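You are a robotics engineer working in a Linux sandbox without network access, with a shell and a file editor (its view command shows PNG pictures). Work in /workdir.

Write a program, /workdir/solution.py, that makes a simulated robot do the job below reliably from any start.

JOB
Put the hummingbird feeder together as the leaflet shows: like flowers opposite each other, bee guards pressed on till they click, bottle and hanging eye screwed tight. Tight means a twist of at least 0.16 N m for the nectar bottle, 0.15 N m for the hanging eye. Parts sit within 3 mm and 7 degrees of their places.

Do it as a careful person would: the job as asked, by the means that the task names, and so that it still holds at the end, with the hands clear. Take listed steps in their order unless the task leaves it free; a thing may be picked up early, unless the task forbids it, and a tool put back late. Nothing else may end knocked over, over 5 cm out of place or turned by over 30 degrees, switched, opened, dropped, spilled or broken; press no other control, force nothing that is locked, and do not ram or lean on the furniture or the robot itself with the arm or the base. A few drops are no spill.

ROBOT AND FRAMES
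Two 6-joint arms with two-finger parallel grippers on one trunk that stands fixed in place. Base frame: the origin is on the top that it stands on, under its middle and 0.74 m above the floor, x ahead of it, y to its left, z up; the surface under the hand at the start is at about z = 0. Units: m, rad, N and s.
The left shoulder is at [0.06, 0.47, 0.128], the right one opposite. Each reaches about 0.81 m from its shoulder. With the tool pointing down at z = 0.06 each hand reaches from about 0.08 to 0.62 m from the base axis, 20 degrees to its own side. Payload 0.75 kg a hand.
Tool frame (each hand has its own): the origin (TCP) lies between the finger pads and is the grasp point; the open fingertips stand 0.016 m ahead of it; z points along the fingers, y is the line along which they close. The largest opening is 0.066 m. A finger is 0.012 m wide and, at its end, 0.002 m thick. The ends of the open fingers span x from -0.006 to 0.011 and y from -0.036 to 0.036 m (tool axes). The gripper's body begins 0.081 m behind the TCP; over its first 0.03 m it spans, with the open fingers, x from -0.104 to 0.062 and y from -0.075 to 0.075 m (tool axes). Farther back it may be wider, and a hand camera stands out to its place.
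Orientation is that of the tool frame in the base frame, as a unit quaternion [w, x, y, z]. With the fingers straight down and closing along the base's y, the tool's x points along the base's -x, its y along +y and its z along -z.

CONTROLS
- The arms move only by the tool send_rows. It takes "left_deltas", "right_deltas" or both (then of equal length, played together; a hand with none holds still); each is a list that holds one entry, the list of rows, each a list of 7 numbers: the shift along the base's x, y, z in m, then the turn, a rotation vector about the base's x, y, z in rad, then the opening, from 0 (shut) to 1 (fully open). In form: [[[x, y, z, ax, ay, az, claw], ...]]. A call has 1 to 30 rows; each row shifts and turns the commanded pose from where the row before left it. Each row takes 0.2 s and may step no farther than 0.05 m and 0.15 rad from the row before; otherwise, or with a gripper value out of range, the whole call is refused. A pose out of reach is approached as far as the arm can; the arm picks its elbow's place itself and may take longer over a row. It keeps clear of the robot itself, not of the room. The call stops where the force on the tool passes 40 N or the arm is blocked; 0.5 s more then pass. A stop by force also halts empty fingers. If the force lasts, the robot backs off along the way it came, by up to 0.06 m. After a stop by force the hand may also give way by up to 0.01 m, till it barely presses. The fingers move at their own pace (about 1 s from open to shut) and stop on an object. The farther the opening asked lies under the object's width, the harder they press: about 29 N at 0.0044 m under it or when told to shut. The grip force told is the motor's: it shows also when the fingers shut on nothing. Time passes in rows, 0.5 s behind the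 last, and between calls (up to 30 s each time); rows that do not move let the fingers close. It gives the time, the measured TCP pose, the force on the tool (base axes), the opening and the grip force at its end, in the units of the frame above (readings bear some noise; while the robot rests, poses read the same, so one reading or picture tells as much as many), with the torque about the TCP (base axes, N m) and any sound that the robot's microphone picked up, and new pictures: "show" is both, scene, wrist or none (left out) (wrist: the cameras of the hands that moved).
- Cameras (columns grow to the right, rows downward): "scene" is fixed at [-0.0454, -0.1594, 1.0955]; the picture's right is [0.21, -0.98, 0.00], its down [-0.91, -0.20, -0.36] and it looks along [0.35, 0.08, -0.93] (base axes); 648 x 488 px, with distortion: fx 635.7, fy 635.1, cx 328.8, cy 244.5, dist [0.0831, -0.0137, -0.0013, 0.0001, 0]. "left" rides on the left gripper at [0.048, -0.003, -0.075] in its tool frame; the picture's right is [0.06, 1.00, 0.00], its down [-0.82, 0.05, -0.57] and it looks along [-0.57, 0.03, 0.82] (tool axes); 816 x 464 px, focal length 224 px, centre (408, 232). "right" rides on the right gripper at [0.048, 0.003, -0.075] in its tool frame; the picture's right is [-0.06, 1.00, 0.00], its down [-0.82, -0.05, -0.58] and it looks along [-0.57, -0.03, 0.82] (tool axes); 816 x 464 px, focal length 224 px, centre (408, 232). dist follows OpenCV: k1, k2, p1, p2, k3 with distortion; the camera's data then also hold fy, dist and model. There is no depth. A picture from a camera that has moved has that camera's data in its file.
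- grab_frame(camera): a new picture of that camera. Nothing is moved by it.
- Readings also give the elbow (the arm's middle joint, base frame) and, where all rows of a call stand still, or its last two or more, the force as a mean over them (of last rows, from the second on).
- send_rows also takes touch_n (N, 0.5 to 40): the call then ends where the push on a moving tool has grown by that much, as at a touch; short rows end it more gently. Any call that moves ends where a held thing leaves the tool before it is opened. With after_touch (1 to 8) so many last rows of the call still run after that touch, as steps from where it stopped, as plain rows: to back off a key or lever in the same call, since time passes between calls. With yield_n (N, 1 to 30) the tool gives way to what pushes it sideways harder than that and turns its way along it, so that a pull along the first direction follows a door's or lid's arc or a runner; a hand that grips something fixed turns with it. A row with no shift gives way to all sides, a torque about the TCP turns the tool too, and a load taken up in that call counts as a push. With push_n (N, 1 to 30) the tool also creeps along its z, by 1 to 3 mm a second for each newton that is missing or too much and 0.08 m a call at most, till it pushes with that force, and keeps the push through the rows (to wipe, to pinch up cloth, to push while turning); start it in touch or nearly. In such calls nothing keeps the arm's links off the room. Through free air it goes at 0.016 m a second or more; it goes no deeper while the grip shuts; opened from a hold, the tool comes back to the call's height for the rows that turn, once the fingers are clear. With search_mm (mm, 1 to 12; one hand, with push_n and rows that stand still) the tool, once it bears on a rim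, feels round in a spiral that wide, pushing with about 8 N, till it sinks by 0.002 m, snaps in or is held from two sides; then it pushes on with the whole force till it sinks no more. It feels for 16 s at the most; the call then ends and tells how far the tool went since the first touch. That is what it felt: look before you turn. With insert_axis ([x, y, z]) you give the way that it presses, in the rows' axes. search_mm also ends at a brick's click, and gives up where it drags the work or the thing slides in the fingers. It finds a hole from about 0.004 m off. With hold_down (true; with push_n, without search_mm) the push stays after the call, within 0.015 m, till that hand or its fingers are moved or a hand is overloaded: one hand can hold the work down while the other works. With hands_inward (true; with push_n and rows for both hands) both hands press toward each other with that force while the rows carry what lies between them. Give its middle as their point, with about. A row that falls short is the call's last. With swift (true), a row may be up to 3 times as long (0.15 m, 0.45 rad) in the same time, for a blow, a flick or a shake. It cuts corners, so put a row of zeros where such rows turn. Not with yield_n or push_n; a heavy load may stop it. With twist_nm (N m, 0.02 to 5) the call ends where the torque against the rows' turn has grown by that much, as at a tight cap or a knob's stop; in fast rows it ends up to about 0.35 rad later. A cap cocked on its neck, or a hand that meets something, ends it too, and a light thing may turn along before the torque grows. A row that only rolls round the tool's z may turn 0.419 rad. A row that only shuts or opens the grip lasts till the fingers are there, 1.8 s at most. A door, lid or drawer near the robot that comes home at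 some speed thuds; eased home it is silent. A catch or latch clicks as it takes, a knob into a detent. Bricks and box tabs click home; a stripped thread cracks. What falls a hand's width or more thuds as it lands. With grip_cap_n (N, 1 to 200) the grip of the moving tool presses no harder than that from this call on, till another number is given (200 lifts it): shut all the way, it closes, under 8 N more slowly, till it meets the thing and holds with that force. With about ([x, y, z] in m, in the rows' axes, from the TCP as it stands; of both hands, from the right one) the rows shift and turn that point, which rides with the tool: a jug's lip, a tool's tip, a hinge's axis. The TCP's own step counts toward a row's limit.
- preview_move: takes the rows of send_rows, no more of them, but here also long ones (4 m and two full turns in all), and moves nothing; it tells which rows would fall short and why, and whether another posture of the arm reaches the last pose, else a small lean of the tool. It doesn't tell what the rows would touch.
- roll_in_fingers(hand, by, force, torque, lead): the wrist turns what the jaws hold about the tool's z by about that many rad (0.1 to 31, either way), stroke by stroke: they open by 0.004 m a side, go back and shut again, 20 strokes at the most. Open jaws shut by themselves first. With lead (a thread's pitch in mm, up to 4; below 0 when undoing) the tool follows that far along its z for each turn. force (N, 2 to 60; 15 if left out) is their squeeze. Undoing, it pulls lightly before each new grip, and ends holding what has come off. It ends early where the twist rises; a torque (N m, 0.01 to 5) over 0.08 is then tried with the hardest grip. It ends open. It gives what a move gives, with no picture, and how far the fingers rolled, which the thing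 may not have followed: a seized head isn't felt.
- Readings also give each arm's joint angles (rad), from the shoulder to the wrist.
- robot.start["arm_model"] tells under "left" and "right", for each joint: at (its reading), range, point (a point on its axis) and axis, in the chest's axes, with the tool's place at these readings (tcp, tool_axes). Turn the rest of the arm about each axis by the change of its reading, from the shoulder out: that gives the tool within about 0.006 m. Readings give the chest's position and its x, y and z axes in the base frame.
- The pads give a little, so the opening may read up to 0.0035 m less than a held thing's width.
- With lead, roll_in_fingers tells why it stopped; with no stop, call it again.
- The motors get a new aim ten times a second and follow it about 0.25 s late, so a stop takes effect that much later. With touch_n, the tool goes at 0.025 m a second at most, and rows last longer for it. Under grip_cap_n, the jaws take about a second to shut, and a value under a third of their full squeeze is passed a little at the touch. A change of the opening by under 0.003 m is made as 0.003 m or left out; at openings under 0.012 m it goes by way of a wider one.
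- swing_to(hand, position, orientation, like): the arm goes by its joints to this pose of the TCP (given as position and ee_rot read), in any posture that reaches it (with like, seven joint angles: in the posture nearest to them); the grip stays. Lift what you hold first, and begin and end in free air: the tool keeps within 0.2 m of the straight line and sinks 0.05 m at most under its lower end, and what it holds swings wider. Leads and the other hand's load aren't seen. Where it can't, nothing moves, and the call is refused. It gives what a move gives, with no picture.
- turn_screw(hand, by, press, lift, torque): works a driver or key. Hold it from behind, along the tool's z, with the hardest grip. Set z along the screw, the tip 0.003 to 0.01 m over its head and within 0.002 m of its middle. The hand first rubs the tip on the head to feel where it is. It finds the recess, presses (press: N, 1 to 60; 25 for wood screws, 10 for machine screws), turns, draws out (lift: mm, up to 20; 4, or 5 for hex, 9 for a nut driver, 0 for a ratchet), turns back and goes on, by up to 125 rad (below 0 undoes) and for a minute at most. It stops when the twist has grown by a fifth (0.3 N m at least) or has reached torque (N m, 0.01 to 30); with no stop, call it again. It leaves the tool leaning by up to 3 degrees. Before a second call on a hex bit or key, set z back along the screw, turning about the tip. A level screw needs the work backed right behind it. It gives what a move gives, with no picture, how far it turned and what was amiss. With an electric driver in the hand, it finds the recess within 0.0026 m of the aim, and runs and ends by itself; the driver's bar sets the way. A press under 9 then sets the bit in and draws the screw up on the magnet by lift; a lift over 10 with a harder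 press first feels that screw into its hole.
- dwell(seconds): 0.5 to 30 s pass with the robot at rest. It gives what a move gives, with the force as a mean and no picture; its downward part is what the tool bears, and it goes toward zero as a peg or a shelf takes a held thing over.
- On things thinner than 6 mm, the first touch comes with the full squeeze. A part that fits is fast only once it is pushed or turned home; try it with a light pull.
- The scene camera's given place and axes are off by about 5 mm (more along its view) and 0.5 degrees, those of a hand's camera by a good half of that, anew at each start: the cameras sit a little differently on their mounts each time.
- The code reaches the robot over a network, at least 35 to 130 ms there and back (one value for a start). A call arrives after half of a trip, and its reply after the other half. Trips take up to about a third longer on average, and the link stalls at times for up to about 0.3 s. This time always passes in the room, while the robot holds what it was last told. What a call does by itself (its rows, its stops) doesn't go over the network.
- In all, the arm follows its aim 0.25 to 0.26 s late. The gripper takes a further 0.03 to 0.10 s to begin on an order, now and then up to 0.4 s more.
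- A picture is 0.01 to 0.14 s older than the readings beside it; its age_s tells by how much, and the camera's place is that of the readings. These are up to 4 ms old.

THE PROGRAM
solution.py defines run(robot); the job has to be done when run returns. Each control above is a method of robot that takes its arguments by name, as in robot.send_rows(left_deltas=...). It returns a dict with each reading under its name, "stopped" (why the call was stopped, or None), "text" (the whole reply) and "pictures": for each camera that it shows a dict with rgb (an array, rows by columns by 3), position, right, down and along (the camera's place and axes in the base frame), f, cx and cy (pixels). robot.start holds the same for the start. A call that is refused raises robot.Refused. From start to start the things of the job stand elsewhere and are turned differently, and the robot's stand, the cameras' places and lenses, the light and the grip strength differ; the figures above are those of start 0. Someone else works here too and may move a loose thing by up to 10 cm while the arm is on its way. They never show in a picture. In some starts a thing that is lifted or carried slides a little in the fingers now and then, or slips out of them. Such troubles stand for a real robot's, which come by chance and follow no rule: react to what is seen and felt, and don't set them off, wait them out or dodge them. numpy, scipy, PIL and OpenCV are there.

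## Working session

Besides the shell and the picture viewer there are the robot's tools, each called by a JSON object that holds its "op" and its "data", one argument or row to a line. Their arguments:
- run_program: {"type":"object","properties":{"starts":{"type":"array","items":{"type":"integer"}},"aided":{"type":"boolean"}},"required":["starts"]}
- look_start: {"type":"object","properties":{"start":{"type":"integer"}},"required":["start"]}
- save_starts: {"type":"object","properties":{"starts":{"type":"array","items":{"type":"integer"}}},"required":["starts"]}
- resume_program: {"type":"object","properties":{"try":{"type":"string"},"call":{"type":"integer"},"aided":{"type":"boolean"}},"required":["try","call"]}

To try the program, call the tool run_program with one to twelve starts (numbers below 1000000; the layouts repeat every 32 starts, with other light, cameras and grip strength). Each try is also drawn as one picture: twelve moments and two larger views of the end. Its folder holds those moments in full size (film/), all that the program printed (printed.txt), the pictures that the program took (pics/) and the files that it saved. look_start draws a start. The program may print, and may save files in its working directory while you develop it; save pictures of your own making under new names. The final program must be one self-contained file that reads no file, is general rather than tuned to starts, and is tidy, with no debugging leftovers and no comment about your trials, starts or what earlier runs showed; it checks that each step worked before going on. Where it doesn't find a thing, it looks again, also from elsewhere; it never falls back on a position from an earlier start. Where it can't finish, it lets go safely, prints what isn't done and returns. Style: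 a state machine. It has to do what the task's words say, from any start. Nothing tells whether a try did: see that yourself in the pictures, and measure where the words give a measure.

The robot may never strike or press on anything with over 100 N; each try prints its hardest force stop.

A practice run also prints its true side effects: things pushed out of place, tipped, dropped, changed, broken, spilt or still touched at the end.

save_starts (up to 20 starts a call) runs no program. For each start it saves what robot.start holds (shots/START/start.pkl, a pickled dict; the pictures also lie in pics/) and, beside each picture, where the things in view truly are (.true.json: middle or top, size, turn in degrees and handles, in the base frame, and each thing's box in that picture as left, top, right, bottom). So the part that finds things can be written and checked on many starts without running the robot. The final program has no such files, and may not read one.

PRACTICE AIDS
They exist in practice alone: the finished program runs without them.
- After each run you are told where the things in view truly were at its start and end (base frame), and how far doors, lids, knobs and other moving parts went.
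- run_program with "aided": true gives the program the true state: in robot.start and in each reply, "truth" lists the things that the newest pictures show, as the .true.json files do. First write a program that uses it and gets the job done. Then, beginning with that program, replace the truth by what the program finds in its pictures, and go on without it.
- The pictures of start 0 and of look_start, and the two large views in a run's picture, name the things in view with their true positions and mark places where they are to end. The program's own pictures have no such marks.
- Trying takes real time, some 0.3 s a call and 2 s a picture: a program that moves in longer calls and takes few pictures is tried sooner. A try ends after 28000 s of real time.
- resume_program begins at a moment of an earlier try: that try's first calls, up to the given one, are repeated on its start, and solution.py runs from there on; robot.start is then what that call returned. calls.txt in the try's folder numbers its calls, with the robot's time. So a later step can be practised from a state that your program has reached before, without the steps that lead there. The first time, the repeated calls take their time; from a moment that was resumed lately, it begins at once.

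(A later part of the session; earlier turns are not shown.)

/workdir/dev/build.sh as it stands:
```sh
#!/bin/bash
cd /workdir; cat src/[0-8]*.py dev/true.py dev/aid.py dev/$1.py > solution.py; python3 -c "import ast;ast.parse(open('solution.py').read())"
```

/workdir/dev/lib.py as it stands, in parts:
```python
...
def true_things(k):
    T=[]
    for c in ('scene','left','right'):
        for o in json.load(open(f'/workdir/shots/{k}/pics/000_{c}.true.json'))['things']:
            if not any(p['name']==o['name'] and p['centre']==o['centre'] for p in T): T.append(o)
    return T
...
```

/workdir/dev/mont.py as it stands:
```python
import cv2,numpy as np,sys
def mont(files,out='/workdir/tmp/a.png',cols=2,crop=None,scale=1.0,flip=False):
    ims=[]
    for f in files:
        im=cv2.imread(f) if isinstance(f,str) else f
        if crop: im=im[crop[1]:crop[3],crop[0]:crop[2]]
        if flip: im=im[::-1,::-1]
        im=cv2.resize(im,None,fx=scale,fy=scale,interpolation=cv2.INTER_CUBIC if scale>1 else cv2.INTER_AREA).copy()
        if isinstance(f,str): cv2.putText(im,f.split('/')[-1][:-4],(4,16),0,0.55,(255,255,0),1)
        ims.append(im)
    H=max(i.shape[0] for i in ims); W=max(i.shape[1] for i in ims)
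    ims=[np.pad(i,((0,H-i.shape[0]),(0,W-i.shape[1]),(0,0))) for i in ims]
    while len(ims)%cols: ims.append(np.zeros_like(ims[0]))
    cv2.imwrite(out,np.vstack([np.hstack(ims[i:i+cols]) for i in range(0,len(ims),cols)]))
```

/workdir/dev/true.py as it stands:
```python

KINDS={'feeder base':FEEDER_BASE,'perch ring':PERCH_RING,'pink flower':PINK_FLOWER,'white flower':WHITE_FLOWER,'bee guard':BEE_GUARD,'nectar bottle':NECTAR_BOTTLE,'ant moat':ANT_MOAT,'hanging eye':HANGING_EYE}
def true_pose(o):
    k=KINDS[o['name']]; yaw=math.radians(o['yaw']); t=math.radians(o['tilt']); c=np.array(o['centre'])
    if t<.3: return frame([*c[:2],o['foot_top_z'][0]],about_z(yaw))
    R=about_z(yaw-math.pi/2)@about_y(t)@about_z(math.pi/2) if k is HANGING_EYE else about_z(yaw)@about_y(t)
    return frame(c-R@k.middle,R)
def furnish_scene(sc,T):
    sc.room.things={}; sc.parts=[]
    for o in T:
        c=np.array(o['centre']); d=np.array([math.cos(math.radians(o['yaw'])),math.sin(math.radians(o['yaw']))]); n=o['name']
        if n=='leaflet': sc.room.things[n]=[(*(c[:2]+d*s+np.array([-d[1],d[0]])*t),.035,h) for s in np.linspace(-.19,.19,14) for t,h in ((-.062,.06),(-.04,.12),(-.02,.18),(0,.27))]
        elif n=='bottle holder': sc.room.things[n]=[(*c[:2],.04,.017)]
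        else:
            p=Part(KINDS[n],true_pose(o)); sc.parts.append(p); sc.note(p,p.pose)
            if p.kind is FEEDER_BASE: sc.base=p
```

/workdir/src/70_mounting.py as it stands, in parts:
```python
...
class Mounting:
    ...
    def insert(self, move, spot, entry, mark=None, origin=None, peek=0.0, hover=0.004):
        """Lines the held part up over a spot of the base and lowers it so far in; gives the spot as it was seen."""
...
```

{"op": "run_program", "data": {
  "starts": [7,1,27],
  "aided": true
}}

```text
start 7: the program ran to its end; ended at 772 s after 468 calls; force stops 0; side effects: none; picture: runs/018_start7/film.png
truly, at the start (base frame, m): feeder base middle [0.187, -0.019, 0.028], turned 73.0 degrees; perch ring middle [0.194, 0.284, 0.006], turned 74.0 degrees; white flower middle [0.283, -0.158, 0.006], turned -127.0 degrees; pink flower middle [0.269, -0.241, 0.006], turned -83.0 degrees; white flower middle [0.394, -0.029, 0.006], turned -22.0 degrees; pink flower middle [0.431, -0.317, 0.006], turned 166.0 degrees; ant moat middle [0.42, -0.46, 0.009], turned 129.0 degrees; bee guard middle [0.303, -0.498, 0.007], turned -87.0 degrees; bee guard middle [0.212, -0.352, 0.007], turned -72.0 degrees; bee guard middle [0.267, -0.359, 0.007], turned -130.0 degrees; nectar bottle middle [0.039, -0.219, 0.029], turned -170.0 degrees; hanging eye middle [0.409, 0.095, 0.008], turned 9.0 degrees; bottle holder middle [0.385, -0.24, 0.009], turned -90.0 degrees
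truly, at the end (base frame, m): feeder base middle [0.171, -0.061, 0.028], turned -1.0 degrees; perch ring middle [0.17, -0.06, 0.018], turned 89.0 degrees; white flower middle [0.135, -0.023, 0.04], turned -100.0 degrees; pink flower middle [0.208, -0.024, 0.04], turned 169.0 degrees; white flower middle [0.208, -0.099, 0.04], turned 2.0 degrees; pink flower middle [0.133, -0.098, 0.04], turned -97.0 degrees; ant moat middle [0.42, -0.46, 0.009], turned 129.0 degrees; bee guard middle [0.134, -0.022, 0.054], turned 46.0 degrees; bee guard middle [0.185, -0.031, 0.043], turned -96.0 degrees; bee guard middle [0.209, -0.024, 0.054], turned -124.0 degrees; bee guard middle [0.207, -0.099, 0.054], turned 154.0 degrees; nectar bottle middle [0.039, -0.219, 0.029], turned -170.0 degrees; hanging eye middle [0.409, 0.095, 0.008], turned 9.0 degrees; bottle holder middle [0.385, -0.24, 0.009], turned -90.0 degrees
GUARDS: the bee guard does not sit on its place
GUARDS: no loose bee guard is to be seen
GUARDS: no loose bee guard is to be seen
GUARDS: no loose bee guard is to be seen
GUARDS: no loose bee guard is to be seen
GUARDS: no loose bee guard is to be seen
GUARDS: no loose bee guard is to be seen
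Not done: bottle, ant moat, bee guard, hanging eye.

start 1: the program ran to its end; ended at 929 s after 538 calls; force stops 10, the hardest at 53 N; side effects: none; picture: runs/018_start1/film.png
truly, at the start (base frame, m): feeder base middle [0.32, 0.0, 0.028], turned -90.0 degrees; perch ring middle [0.279, 0.307, 0.006], turned 16.0 degrees; white flower middle [0.189, 0.063, 0.006], turned -92.0 degrees; pink flower middle [0.434, -0.003, 0.006], turned -87.0 degrees; white flower middle [0.289, -0.239, 0.006], turned -82.0 degrees; pink flower middle [0.462, -0.368, 0.006], turned 122.0 degrees; ant moat middle [0.391, -0.326, 0.009], turned 92.0 degrees; bee guard middle [0.463, -0.283, 0.007], turned 41.0 degrees; bee guard middle [0.425, -0.055, 0.007], turned -99.0 degrees; bee guard middle [0.164, -0.135, 0.007], turned -56.0 degrees; bee guard middle [0.177, -0.055, 0.007], turned -160.0 degrees; nectar bottle middle [0.155, -0.335, 0.029], turned 155.0 degrees; hanging eye middle [0.346, -0.113, 0.008], turned -90.0 degrees; leaflet middle [0.625, -0.019, 0.133], turned -90.0 degrees; bottle holder middle [0.435, -0.19, 0.009], turned -90.0 degrees
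truly, at the end (base frame, m): feeder base middle [0.387, 0.067, 0.028], turned -90.0 degrees; perch ring middle [0.387, 0.067, 0.018], turned -180.0 degrees; white flower middle [0.189, 0.063, 0.006], turned -92.0 degrees; pink flower middle [0.249, -0.13, 0.006], turned -90.0 degrees; white flower middle [0.263, -0.284, 0.006], turned -26.0 degrees; pink flower middle [0.462, -0.368, 0.006], turned 122.0 degrees; ant moat middle [0.079, -0.191, 0.009], turned 92.0 degrees; bee guard middle [0.323, -0.39, 0.007], turned 43.0 degrees; bee guard middle [0.425, -0.055, 0.007], turned -99.0 degrees; bee guard middle [0.097, -0.102, 0.007], turned -59.0 degrees; bee guard middle [0.128, -0.04, 0.007], turned -100.0 degrees; nectar bottle middle [0.155, -0.335, 0.029], turned 155.0 degrees; hanging eye middle [0.36, -0.301, 0.008], turned -60.0 degrees; bottle holder middle [0.435, -0.19, 0.009], turned -90.0 degrees
RING: the base is not where it was
FLOWERS: there is no place for the base
FLOWERS: the right arm was stopped: stopped in row 8 (right hand): the force on the tool passed its limit at 44 N (the readings are from after the stop); the commanded pose is now the measured one
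While putting the white flower back: the right arm was stopped: stopped in row 8 (right hand): the force on the tool passed its limit at 44 N (the readings are from after the stop); the commanded pose is now the measured one
FLOWERS: the right arm was stopped: stopped in row 1 (right hand): the force on the tool passed its limit at 43 N (the readings are from after the stop); the commanded pose is now the measured one
While putting the white flower back: the right arm was stopped: stopped in row 8 (right hand): the force on the tool passed its limit at 46 N (the readings are from after the stop); the commanded pose is now the measured one
FLOWERS: the right arm was stopped: stopped in row 7 (right hand): the force on the tool passed its limit at 43 N (the readings are from after the stop); the commanded pose is now the measured one
While putting the white flower back: the right arm was stopped: stopped in row 8 (right hand): the force on the tool passed its limit at 44 N (the readings are from after the stop); the commanded pose is now the measured one
FLOWERS: the right arm was stopped: stopped in row 8 (right hand): the force on the tool passed its limit at 45 N (the readings are from after the stop); the commanded pose is now the measured one
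FLOWERS: the right arm was stopped: stopped in row 8 (right hand): the force on the tool passed its limit at 44 N (the readings are from after the stop); the commanded pose is now the measured one
While putting the white flower back: the right arm was stopped: stopped in row 7 (right hand): the force on the tool passed its limit at 46 N (the readings are from after the stop); the commanded pose is now the measured one
FLOWERS: the right arm was stopped: stopped in row 1 (right hand): the force on the tool passed its limit at 53 N (the readings are from after the stop); the commanded pose is now the measured one
While putting the white flower back: the fingers do not hold the white flower rightly
Not done: bottle, ant moat, pink flower, white flower, bee guard, hanging eye.

start 27: the program ran to its end; ended at 702 s after 418 calls; force stops 0; side effects: none; picture: runs/018_start27/film.png
truly, at the start (base frame, m): feeder base middle [0.208, -0.082, 0.028], turned 160.0 degrees; perch ring middle [0.237, 0.299, 0.006], turned -19.0 degrees; white flower middle [0.119, -0.289, 0.006], turned -14.0 degrees; pink flower middle [0.215, -0.248, 0.006], turned 56.0 degrees; white flower middle [0.243, -0.379, 0.006], turned 35.0 degrees; pink flower middle [0.357, 0.055, 0.006], turned 64.0 degrees; ant moat middle [0.473, -0.277, 0.009], turned 88.0 degrees; bee guard middle [0.357, -0.329, 0.007], turned 25.0 degrees; bee guard middle [0.426, -0.046, 0.007], turned -156.0 degrees; bee guard middle [0.301, -0.35, 0.007], turned -127.0 degrees; bee guard middle [0.325, -0.237, 0.007], turned 53.0 degrees; nectar bottle middle [0.464, -0.089, 0.029], turned 64.0 degrees; hanging eye middle [0.439, 0.056, 0.008], turned -71.0 degrees; bottle holder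 middle [0.435, -0.19, 0.009], turned -90.0 degrees
truly, at the end (base frame, m): feeder base middle [0.207, -0.082, 0.028], turned 160.0 degrees; perch ring middle [0.207, -0.082, 0.018], turned 160.0 degrees; white flower middle [0.158, -0.104, 0.04], turned 117.0 degrees; pink flower middle [0.229, -0.129, 0.04], turned 25.0 degrees; white flower middle [0.256, -0.059, 0.04], turned 39.0 degrees; pink flower middle [0.184, -0.034, 0.04], turned -83.0 degrees; ant moat middle [0.473, -0.277, 0.009], turned 88.0 degrees; bee guard middle [0.229, -0.13, 0.054], turned -38.0 degrees; bee guard middle [0.159, -0.104, 0.054], turned 75.0 degrees; bee guard middle [0.255, -0.059, 0.054], turned 81.0 degrees; nectar bottle middle [0.464, -0.089, 0.029], turned 64.0 degrees; hanging eye middle [0.439, 0.056, 0.008], turned -71.0 degrees; bottle holder middle [0.435, -0.19, 0.009], turned -90.0 degrees
GUARDS: no loose bee guard is to be seen
GUARDS: no loose bee guard is to be seen
GUARDS: neither hand can take the bee guard
GUARDS: no loose bee guard is to be seen
GUARDS: no loose bee guard is to be seen
GUARDS: no loose bee guard is to be seen
GUARDS: no loose bee guard is to be seen
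Not done: bottle, ant moat, bee guard, hanging eye.
```

```bash
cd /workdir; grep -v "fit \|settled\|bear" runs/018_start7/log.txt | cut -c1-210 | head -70
```

```text
#65 base [186.5 -20.2] 73 T(187 -19 z0 yaw73 tilt0) [np.float64(-2.7), np.float64(7.1)]
#65 survey bas(183 -21) per(193 288) bot(38 -224 lying) ant(421 -457) pin(432 -315) pin(265 -239) whi(283 -158) whi(392 -25) bee(211 -352) bee(266 -358) bee(303 -495) bee(42 -135) han(405 97 lying)
#65 TAKE perch ring left score 3.9 [193.9 288.6] -> [183.3 -21.4  29.5] tilts 0 0
#68   seen [190.4 289.7] T(194 284 z0 yaw74 tilt0)
#70   seen [189.7 290. ] T(194 284 z0 yaw74 tilt0)
#74   held [-0.4 -1.2  1.5] w 0.0033 28.1 T(195 283 z25 yaw74 tilt0)
#83   let go [183.7 -15.9  29.2] [ 1.2 -1.8  5.6]
#86   ON perch ring T(187 -21 z12 yaw162 tilt0) T(188 -21 z0 yaw72 tilt0)
#86 TAKE base right score 3.9 [183.6 -15.8] -> [170. -60.   0.] tilts 0 0
#89   seen [184.6 -19.9] T(188 -21 z0 yaw72 tilt0)
#91   seen [186.1 -21.5] T(188 -21 z0 yaw72 tilt0)
#93   seen [186.4 -21.6] T(188 -21 z0 yaw72 tilt0)
#97   held [-2.5  0.7 -3.4] w 0.0475 27.9 T(188 -25 z13 yaw72 tilt2)
#102   let go [170.6 -58.8   0.6] [2.1 1.4 8.6]
#105   seen [170.7 -59.3] T(171 -59 z0 yaw-1 tilt0)
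#105 TAKE pink flower right score 4.7 [ 266.  -239.4] -> [207.6 -22.6  55. ] tilts 0 0
#107   seen [ 267.3 -241.2] T(269 -241 z0 yaw-83 tilt0)
#109   seen [ 266.8 -241.1] T(269 -241 z0 yaw-83 tilt0)
#113   held [-1.   1.4 -5.5] w 0.0347 13.3 T(268 -242 z27 yaw-84 tilt0)
#119   in [ 0.9 -0.7 -8.1] [0.9 3.9 5.4]
#120   let go [206.8 -22.5  35.9] [1.6 3.5 5.3]
#123   ON pink flower T(206 -22 z34 yaw170 tilt0) T(170 -59 z0 yaw-1 tilt0)
#123 TAKE white flower right score 4.7 [ 283.7 -158.8] -> [133.5 -22.2  55. ] tilts 0 0
#125   seen [ 282.  -157.3] T(283 -158 z0 yaw-127 tilt0)
#127   seen [ 281.6 -157.5] T(283 -158 z0 yaw-127 tilt0)
#133   held [-0.9  1.3 -4.9] w 0.0347 13.9 T(281 -158 z27 yaw-128 tilt0)
#138   in [-2.1  0.6 -8.3] [0.6 3.8 5.1]
#139   let go [133.3 -23.   37.2] [0.7 3.5 5.4]
#142   ON white flower T(135 -23 z34 yaw-100 tilt0) T(171 -60 z0 yaw-1 tilt0)
#142 TAKE pink flower right score 4.7 [ 432.5 -315.5] -> [131.6 -96.6  55. ] tilts 0 0
#144   seen [ 430.6 -318.4] T(431 -317 z0 yaw166 tilt0)
#146   seen [ 430.4 -316.5] T(431 -317 z0 yaw166 tilt0)
#150   held [-1.8  1.3 -4.7] w 0.0347 13.2 T(430 -316 z26 yaw166 tilt0)
#160   in [-0.3 -0.  -8.4] [-0.7  2.7  5.7]
#161   let go [132.5 -98.7  35.1] [-0.7  2.6  5.7]
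#164   ON pink flower T(134 -97 z34 yaw-97 tilt0) T(172 -60 z0 yaw-1 tilt0)
#164 TAKE white flower right score 4.3 [392.3 -25.3] -> [206.2 -99.4  55. ] tilts 0 0
#167   seen [393.7 -30.5] T(394 -29 z0 yaw-22 tilt0)
#169   seen [393.1 -30.7] T(394 -29 z0 yaw-22 tilt0)
#175   held [ 0.   1.6 -5.4] w 0.0343 14.1 T(393 -30 z19 yaw-21 tilt1)
#185   in [-0.2  1.5 -3.8] [ 1.6  1.3 11.4]
#186   let go [207.4 -98.8  37. ] [1.4 2.5 5.6]
#189   ON white flower T(208 -97 z34 yaw2 tilt0) T(171 -59 z0 yaw-1 tilt0)
#189 TAKE bee guard right score 4.2 [ 211.2 -352.4] -> [208.2 -25.6  55. ] tilts 0 0
#191   seen [ 210.9 -353.5] T(212 -352 z0 yaw-72 tilt0)
#193   seen [ 210.6 -352.9] T(212 -352 z0 yaw-72 tilt0)
#197   held [-0.7  0.5 -1.1] w 0.0149 17.8 T(213 -351 z27 yaw-72 tilt1)
#206   in [-0.3 -0.7  1.3] [ 0.3 -2.3  3. ]
#206   let go [205.9 -21.9  56.9] [ 0.3 -2.3  3. ]
#209 TROUBLE the bee guard does not sit on its place
#239 survey bas(161 -55) bot(37 -224 lying) ant(420 -457) bee(42 -134) bee(303 -495) bee(266 -358) han(397 94 lying)
#239 TAKE bee guard right score 4.5 [ 266.3 -358.9] -> [201.  -21.3  55. ] tilts 0 0
#241   seen [ 266.3 -360. ] T(267 -359 z0 yaw-130 tilt0)
#243   seen [ 266.1 -359.4] T(267 -359 z0 yaw-130 tilt0)
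#247   held [-1.2  0.5  0.4] w 0.0145 17.0 T(271 -355 z29 yaw-130 tilt1)
#252   in [ 0.1  0.3 -1.5] [1.2 2.5 6. ]
#252   let go [207.3 -22.   54. ] [1.2 2.5 6. ]
#255   ON bee guard T(209 -22 z48 yaw-124 tilt0) T(171 -59 z0 yaw-1 tilt0)
#263    ! heard: snap
#265 TAKE bee guard right score 4.6 [ 303.1 -495.9] -> [134.1 -22.7  55. ] tilts 0 0
#267   seen [ 302.6 -497.5] T(303 -498 z0 yaw-87 tilt0)
#269   seen [ 302.2 -497.3] T(303 -498 z0 yaw-87 tilt0)
#273   held [-2.6  0.5  0.3] w 0.0149 16.8 T(302 -498 z25 yaw-87 tilt0)
#280   in [-0.9  0.4 -0.9] [1.2 2.4 5.3]
#280   let go [131.9 -22.2  52.9] [1.2 2.4 5.3]
#283   ON bee guard T(134 -21 z48 yaw46 tilt0) T(170 -59 z0 yaw-1 tilt0)
#291    ! heard: snap
#293 TAKE bee guard right score 4.7 [  42.6 -134.8] -> [205.7 -97.4  55. ] tilts 0 0
#295   seen [  42.5 -130. ] T(44 -129 z0 yaw-106 tilt0)
#297   seen [  43.2 -129.5] T(44 -129 z0 yaw-106 tilt0)
```

```bash
cd /workdir && awk -F'[# ]' '($2>=105 && $2<=123)||($2>=197&&$2<=209)||($2>=255&&$2<=265)' runs/018_start7/log.txt | cut -c1-150; echo; grep "  in \|held" runs/018_start27/log.txt | cut -c1-100; grep "survey\|TROUB" runs/018_start27/log.txt | cut -c1-250 | head -8; cd dev; python3 -c "
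from mont import *
import glob
mont(sorted(glob.glob('../runs/018_start7/o011[34]_*')+glob.glob('../runs/018_start7/o020[3-9]_*')+glob.glob('../runs/018_start7/o0199_*'))[:8],cols=4,crop=(266,100,766,600),scale=.62)"
```

```text
#105      fit base 0.94/303 [ 0.1 -0.4  0.1] [-0.1 -0.2 -0.1]
#105   seen [170.7 -59.3] T(171 -59 z0 yaw-1 tilt0)
#105 TAKE pink flower right score 4.7 [ 266.  -239.4] -> [207.6 -22.6  55. ] tilts 0 0
#107      fit pink 0.96/92 [ 1.3 -1.7  0.8] [0.  0.  0.2]
#107   seen [ 267.3 -241.2] T(269 -241 z0 yaw-83 tilt0)
#109      fit pink 0.94/117 [-0.5  0.1  2.1] [0.  0.  0.3]
#109   seen [ 266.8 -241.1] T(269 -241 z0 yaw-83 tilt0)
#113      fit pink 0.82/107 [-0.8 -1.2  4.2] [ 0.4  0.6 -0.4]
#113   held [-1.   1.4 -5.5] w 0.0347 13.3 T(268 -242 z27 yaw-84 tilt0)
#115      fit pink 0.92/106 [-0.2 -0.2  0.4] [-0.1  0.1 -0.3]
#115      fit base 0.98/200 [-0.2  0.2 -0.1] [-0.2  0.2  0.2]
#117     settled 2 [-0.2 -0.3  0.2]
#118      fit pink 0.93/104 [-0.1 -0.1  0.3] [ 0.1 -0.1 -0. ]
#118      fit base 0.98/200 [-0.3  0.   1. ] [-0.2  0.3 -0.1]
#119   in [ 0.9 -0.7 -8.1] [0.9 3.9 5.4]
#120   let go [206.8 -22.5  35.9] [1.6 3.5 5.3]
#123      fit pink 0.73/126 [-0.3 -0.5 -0.6] [ 1.5 -0.6  0.2]
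#123   ON pink flower T(206 -22 z34 yaw170 tilt0) T(170 -59 z0 yaw-1 tilt0)
#123 TAKE white flower right score 4.7 [ 283.7 -158.8] -> [133.5 -22.2  55. ] tilts 0 0
#197      fit yellow 0.82/22 [ 1.3  1.2 -0.1] [ 0.1 -0.2 -0. ]
#197   held [-0.7  0.5 -1.1] w 0.0149 17.8 T(213 -351 z27 yaw-72 tilt1)
#199      fit yellow 0.62/21 [-0.   0.3 -0.4] [ 0.1 -0.1  0. ]
#199      fit base 1.00/169 [-1.9  4.1  0.8] [-0.2  0.2  0.3]
#199      fit spout 0.44/9 [-1.2 -0.5 -0.1] [ 0. -0. -0.]
#205     settled 6 [ 0.4 -1.  -1.6]
#206   in [-0.3 -0.7  1.3] [ 0.3 -2.3  3. ]
#206   let go [205.9 -21.9  56.9] [ 0.3 -2.3  3. ]
#209      fit yellow 0.00/40 [0. 0. 0.] [0. 0. 0.]
#209 TROUBLE the bee guard does not sit on its place
#255      fit yellow 0.63/41 [0.7 0.2 1.2] [-0.1  0.4 -0.2]
#255   ON bee guard T(209 -22 z48 yaw-124 tilt0) T(171 -59 z0 yaw-1 tilt0)
#258      fit base 0.96/168 [ 1.5 -1.5  1.3] [-0.2  0.3  1.3]
#260     settled 2 [0.8 0.6 0.8]
#261     bear 4 [210.6 -20.9  76.7] roll 0.50 lag 0.002 [0.  0.3 7.3] 0.01 0.0
#262     bear 10 [210.6 -21.1  76.5] roll 0.50 lag 0.006 [-1.9 -5.5  9.7] -0.06 0.0
#263    ! heard: snap
#263     bear 15 [210.7 -21.3  75.6] roll 0.50 lag 0.005 [-2.1 -5.9 11.1] 0.01 0.0
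#264     bear 0 [210.6 -22.3  75.9] roll 0.50 lag 0.006 [-3.1 -9.6 -3.2] 0.07 0.0
#265 TAKE bee guard right score 4.6 [ 303.1 -495.9] -> [134.1 -22.7  55. ] tilts 0 0

#73   held [ 1.7  0.9 -1.7] w 0.0034 23.1 T(237 297 z25 yaw-19 tilt0)
#93   held [-0.   0.3 -3.7] w 0.0343 13.0 T(120 -287 z26 yaw-14 tilt0)
#100   in [-0.8  0.3 -7.7] [1.  1.6 4.9]
#112   held [-0.6 -1.3 -5.2] w 0.0343 12.6 T(243 -379 z26 yaw35 tilt1)
#120   in [-0.5  0.7 -6.7] [1.9 0.3 5.4]
#132   held [ 0.5 -1.2 -5.6] w 0.0343 12.7 T(214 -249 z24 yaw56 tilt0)
#139   in [-0.6 -0.  -8.4] [0.5 1.4 5.9]
#151   held [-0.4 -1.2 -5.6] w 0.0343 14.0 T(357 53 z12 yaw65 tilt1)
#160   in [-0.4  0.4 -6.9] [1.4 2.  5.8]
#172   held [-0.  -0.3 -0.4] w 0.0146 16.3 T(301 -352 z25 yaw-127 tilt0)
#176   in [-1.3  0.7 -2.6] [-1.2  0.8  5.4]
#197   held [-0.6 -0.3 -0.8] w 0.0146 19.9 T(357 -330 z24 yaw25 tilt0)
#201   in [-1.  -0.7 -3.4] [1.7 2.4 5.1]
#222   held [-0.1 -0.3 -1.1] w 0.0146 19.2 T(325 -237 z25 yaw54 tilt0)
#226   in [ 0.1 -0.3 -2.5] [2.5 2.7 5.1]
#65 survey bas(209 -82) per(236 298) bot(467 -88 lying) ant(471 -276) pin(355 54) pin(217 -248) whi(243 -379) whi(119 -290) bee(356 -329) bee(302 -348) bee(326 -236) han(438 57 lying)
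#239 TROUBLE no loose bee guard is to be seen
#269 survey bas(208 -81) bot(465 -89 lying) ant(471 -276) han(438 58 lying)
#269 TROUBLE no loose bee guard is to be seen
#298 survey bas(207 -80) bot(470 -90 lying) ant(472 -276) bee(424 -44) han(438 58 lying)
#298 TROUBLE neither hand can take the bee guard
#327 survey bas(208 -79) bot(467 -90 lying) ant(471 -276) han(438 57 lying)
#327 TROUBLE no loose bee guard is to be seen
```

View /workdir/tmp/a.png

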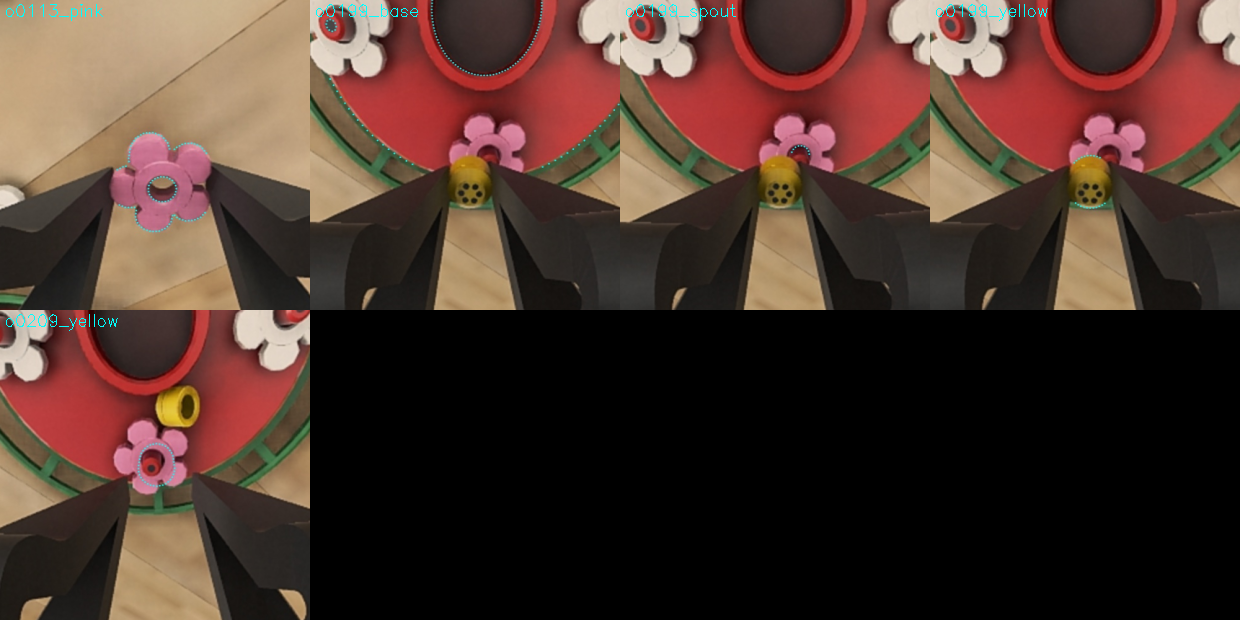

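```bash
cd /workdir && grep -v "fit \|settled\|bear\|seen\|held" runs/018_start1/log.txt | cut -c1-200 | head -44; n=$(grep -m1 "passed its limit" runs/018_start1/log.txt | cut -d' ' -f1 | tr -d '#'); awk -F'[# ]' -v n=$n '($2>=n-9 && $2<=n+2)' runs/018_start1/texts.txt | cut -c1-190
```

```text
#65 base [317.   -2.5] -180 T(320 0 z0 yaw-90 tilt0) [np.float64(14.1), np.float64(30.9)]
#65 survey bas(317 -1) per(278 306) bot(153 -338 lying) ant(387 -328) pin(461 -371) pin(430 -6) whi(187 62) whi(288 -241) bee(175 -59) bee(459 -285) bee(163 -137) bee(419 -56) han(345 -115 lying)
#65 TAKE pink flower right score 2.6 [430.5  -6.2] -> [ 245.  -135.    -5.7] tilts 24 24
#81   let go [ 248.2 -132.1   -0.6] [ 1.7  2.4 30.2]
#84 TAKE base left score 3.7 [317.9  -1.2] -> [320.  30.   0.] tilts 0 0
#89 TROUBLE the base is not where it was
#119 survey bas(383 65) per(278 306) bot(153 -338 lying) ant(386 -329) pin(249 -132) pin(460 -372) whi(188 63) whi(288 -241) bee(421 -58) bee(461 -287) bee(175 -58) bee(163 -139) han(345 -115 lying)
#119 TAKE perch ring left score 3.9 [279.  306.5] -> [383.9  65.7  29.5] tilts 0 0
#140   let go [382.7  65.7  32.5] [ 2.3 -1.2  4.1]
#143   ON perch ring T(387 67 z12 yaw-180 tilt0) T(387 67 z0 yaw-90 tilt0)
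#143 TAKE ant moat right score 4.0 [ 386.4 -329.5] -> [  80. -195.   -0.] tilts 0 0
#156   let go [  76.8 -194.1    0. ] [ 1.   1.3 11.3]
#159 TAKE bee guard right score 3.1 [ 461.7 -287.5] -> [ 200. -210.   -0.] tilts 12 12
#171   let go [ 200.7 -208.5    0.8] [-0.2  2.8  5.4]
#174 TROUBLE there is no place for the base
#204 survey bas(383 64) bot(153 -339 lying) ant(77 -193) pin(248 -132) pin(461 -371) whi(187 61) whi(287 -241) bee(424 -57) bee(175 -58) bee(162 -137) bee(201 -208) han(345 -114 lying)
#204 TAKE hanging eye right score 3.6 [ 345.6 -114.8] -> [ 385.2 -288.5   14.2] tilts 4 4
#217   let go [ 384.7 -288.9   14.6] [ 1.7 -1.   6.6]
#220 TAKE bee guard right score 4.6 [175.3 -58.5] -> [125. -45.  -0.] tilts 0 0
#231   let go [124.9 -43.6   0.4] [0.7 2.9 5.5]
#234 TAKE bee guard right score 4.0 [ 162.8 -137.7] -> [  95. -105.   -0.] tilts 0 0
#245   let go [  94.4 -105.2   -0.2] [1.7 1.2 6.3]
#248 TAKE bee guard right score 4.0 [ 201.5 -208.9] -> [ 320. -390.   -0.] tilts 0 0
#259   let go [ 321.6 -390.8   -0.7] [ 0.3  0.  10.6]
#262 TAKE white flower right score 4.0 [ 287.4 -241.9] -> [ 260.  -285.    -5.7] tilts 0 0
#274    ! stops so far: 1, the hardest at 44 N | stopped in row 8 (right hand): the force on the tool passed its limit at 44 N (the readings are from after the stop); the commanded pose is now the mea
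#274 TROUBLE the right arm was stopped: stopped in row 8 (right hand): the force on the tool passed its limit at 44 N (the readings are from after the stop); the commanded pose is now the measured one
#275    ! stops so far: 1, the hardest at 44 N
#276    ! stops so far: 1, the hardest at 44 N
#277    ! stops so far: 1, the hardest at 44 N
#279    ! stops so far: 1, the hardest at 44 N
#280    ! stops so far: 1, the hardest at 44 N
#281    ! stops so far: 2, the hardest at 44 N | stopped in row 8 (right hand): the force on the tool passed its limit at 44 N (the readings are from after the stop); the commanded pose is now the mea
#281 TROUBLE the right arm was stopped: stopped in row 8 (right hand): the force on the tool passed its limit at 44 N (the readings are from after the stop); the commanded pose is now the measured one
#282    ! stops so far: 2, the hardest at 44 N
#283    ! stops so far: 2, the hardest at 44 N
#284    ! stops so far: 2, the hardest at 44 N
#285    ! stops so far: 2, the hardest at 44 N
#286    ! stops so far: 2, the hardest at 44 N
#287    ! stops so far: 2, the hardest at 44 N
#288    ! stops so far: 2, the hardest at 44 N
#290    ! stops so far: 2, the hardest at 44 N
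#292    ! stops so far: 2, the hardest at 44 N
#294    ! stops so far: 2, the hardest at 44 N
#265 send_rows {'right_deltas': 2} [0.2884, -0.2323, 0.0356] [2.1, -0.1, 6.7] [-0.19, 0.29, 0.01] 0.0536 0.1 []
#266 grab_frame {'camera': 'right'} [0.2884, -0.2323, 0.0356] [2.1, -0.1, 6.7] [-0.19, 0.29, 0.01] 0.0536 0.1 []
#267 send_rows {'right_deltas': 4} [0.2879, -0.2333, 0.0173] [1.9, 0.8, 8.1] [-0.32, 0.33, 0.01] 0.0536 0.1 []
#268 send_rows {'right_deltas': 1, 'grip_cap_n': 15} [0.2856, -0.2324, 0.0172] [1.4, 2.0, 16.2] [-0.47, 0.53, 0.1] 0.0347 12.6 []
#269 send_rows {'right_deltas': 4} [0.285, -0.2334, 0.0407] [0.3, 1.1, -9.7] [0.33, -0.22, -0.08] 0.0339 15.6 []
#270 grab_frame {'camera': 'right'} [0.285, -0.2334, 0.0407] [0.3, 1.1, -9.7] [0.33, -0.22, -0.08] 0.0339 15.6 []
#271 send_rows {'right_deltas': 2} [0.2611, -0.276, 0.0323] [8.5, 8.9, -2.7] [-0.21, 0.32, -0.08] 0.0339 15.4 []
#272 grab_frame {'camera': 'right'} [0.2611, -0.276, 0.0323] [8.5, 8.9, -2.7] [-0.21, 0.32, -0.08] 0.0339 15.4 []
#273 send_rows {'right_deltas': 7} [0.2605, -0.2766, 0.0168] [-6.5, -8.7, 23.1] [0.1, 0.42, 0.08] 0.0339 15.5 []
#274 send_rows {'right_deltas': 8} [0.2671, -0.2779, 0.0171] [0.8, 1.0, 6.3] [0.22, 0.08, 0.01] 0.0339 15.2 ['stops so far: 1, the hardest at 44 N', 'stopped in row 8 (right hand): the force
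#275 swing_to {'hand': 'right'} [0.268, -0.2774, 0.0176] [-6.5, -5.9, 0.6] [0.06, 0.01, -0.02] 0.0339 16.5 ['stops so far: 1, the hardest at 44 N']
#276 send_rows {'right_deltas': 4} [0.2696, -0.2748, 0.0384] [0.5, 1.6, -9.4] [0.29, -0.26, 0.0] 0.0339 16.1 ['stops so far: 1, the hardest at 44 N']
```

```bash
cd /workdir && ls runs/018_start7/pics | head -4; ls runs/018_start7/pics | wc -l; grep calibrated runs/018_start7/log.txt; python3 - <<'E'
import sys; sys.path.insert(0,'dev')
from lib import *
print({o['name']:(o['size'],o['foot_top_z']) for o in true_things(0)})
E
cd dev; python3 - <<'E'
from mont import *
import glob
F=[]
for r,n in (('018_start7',113),('018_start7',133),('018_start7',123),('018_start7',142),('018_start27',112),('018_start27',151)):
    F+=glob.glob(f'../runs/{r}/o{n:04d}_*')[:1]
mont(F,cols=3,crop=(396,270,636,510),scale=1.7)
E
```

```text
000_left.json
000_left.png
000_right.json
000_right.png
326
#45 calibrated left 8 misfit 1.71 [ -0.   -1.3  15.  -13.4   0.9 -38.8   1.3   0.1  -1.5   7.2   8.8   0.9]
#62 calibrated right 8 misfit 1.72 [  0.    1.1   9.2 -17.1 -12.4 -42.2  -0.9  -0.4  -4.8   5.4   5.4  -0.7]
{'feeder base': ([0.152, 0.152, 0.055], [0.0, 0.055]), 'perch ring': ([0.2, 0.2, 0.012], [0.0, 0.012]), 'white flower': ([0.035, 0.036, 0.012], [0.0, 0.012]), 'pink flower': ([0.035, 0.036, 0.012], [0.0, 0.012]), 'ant moat': ([0.056, 0.056, 0.017], [0.0, 0.017]), 'bee guard': ([0.016, 0.016, 0.014], [0.0, 0.015]), 'nectar bottle': ([0.058, 0.058, 0.141], [-0.001, 0.059]), 'hanging eye': ([0.036, 0.023, 0.048], [-0.009, 0.025]), 'bottle holder': ([0.08, 0.08, 0.017], [0.0, 0.017]), 'leaflet': ([0.42, 0.193, 0.265], [0.0, 0.265])}
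```

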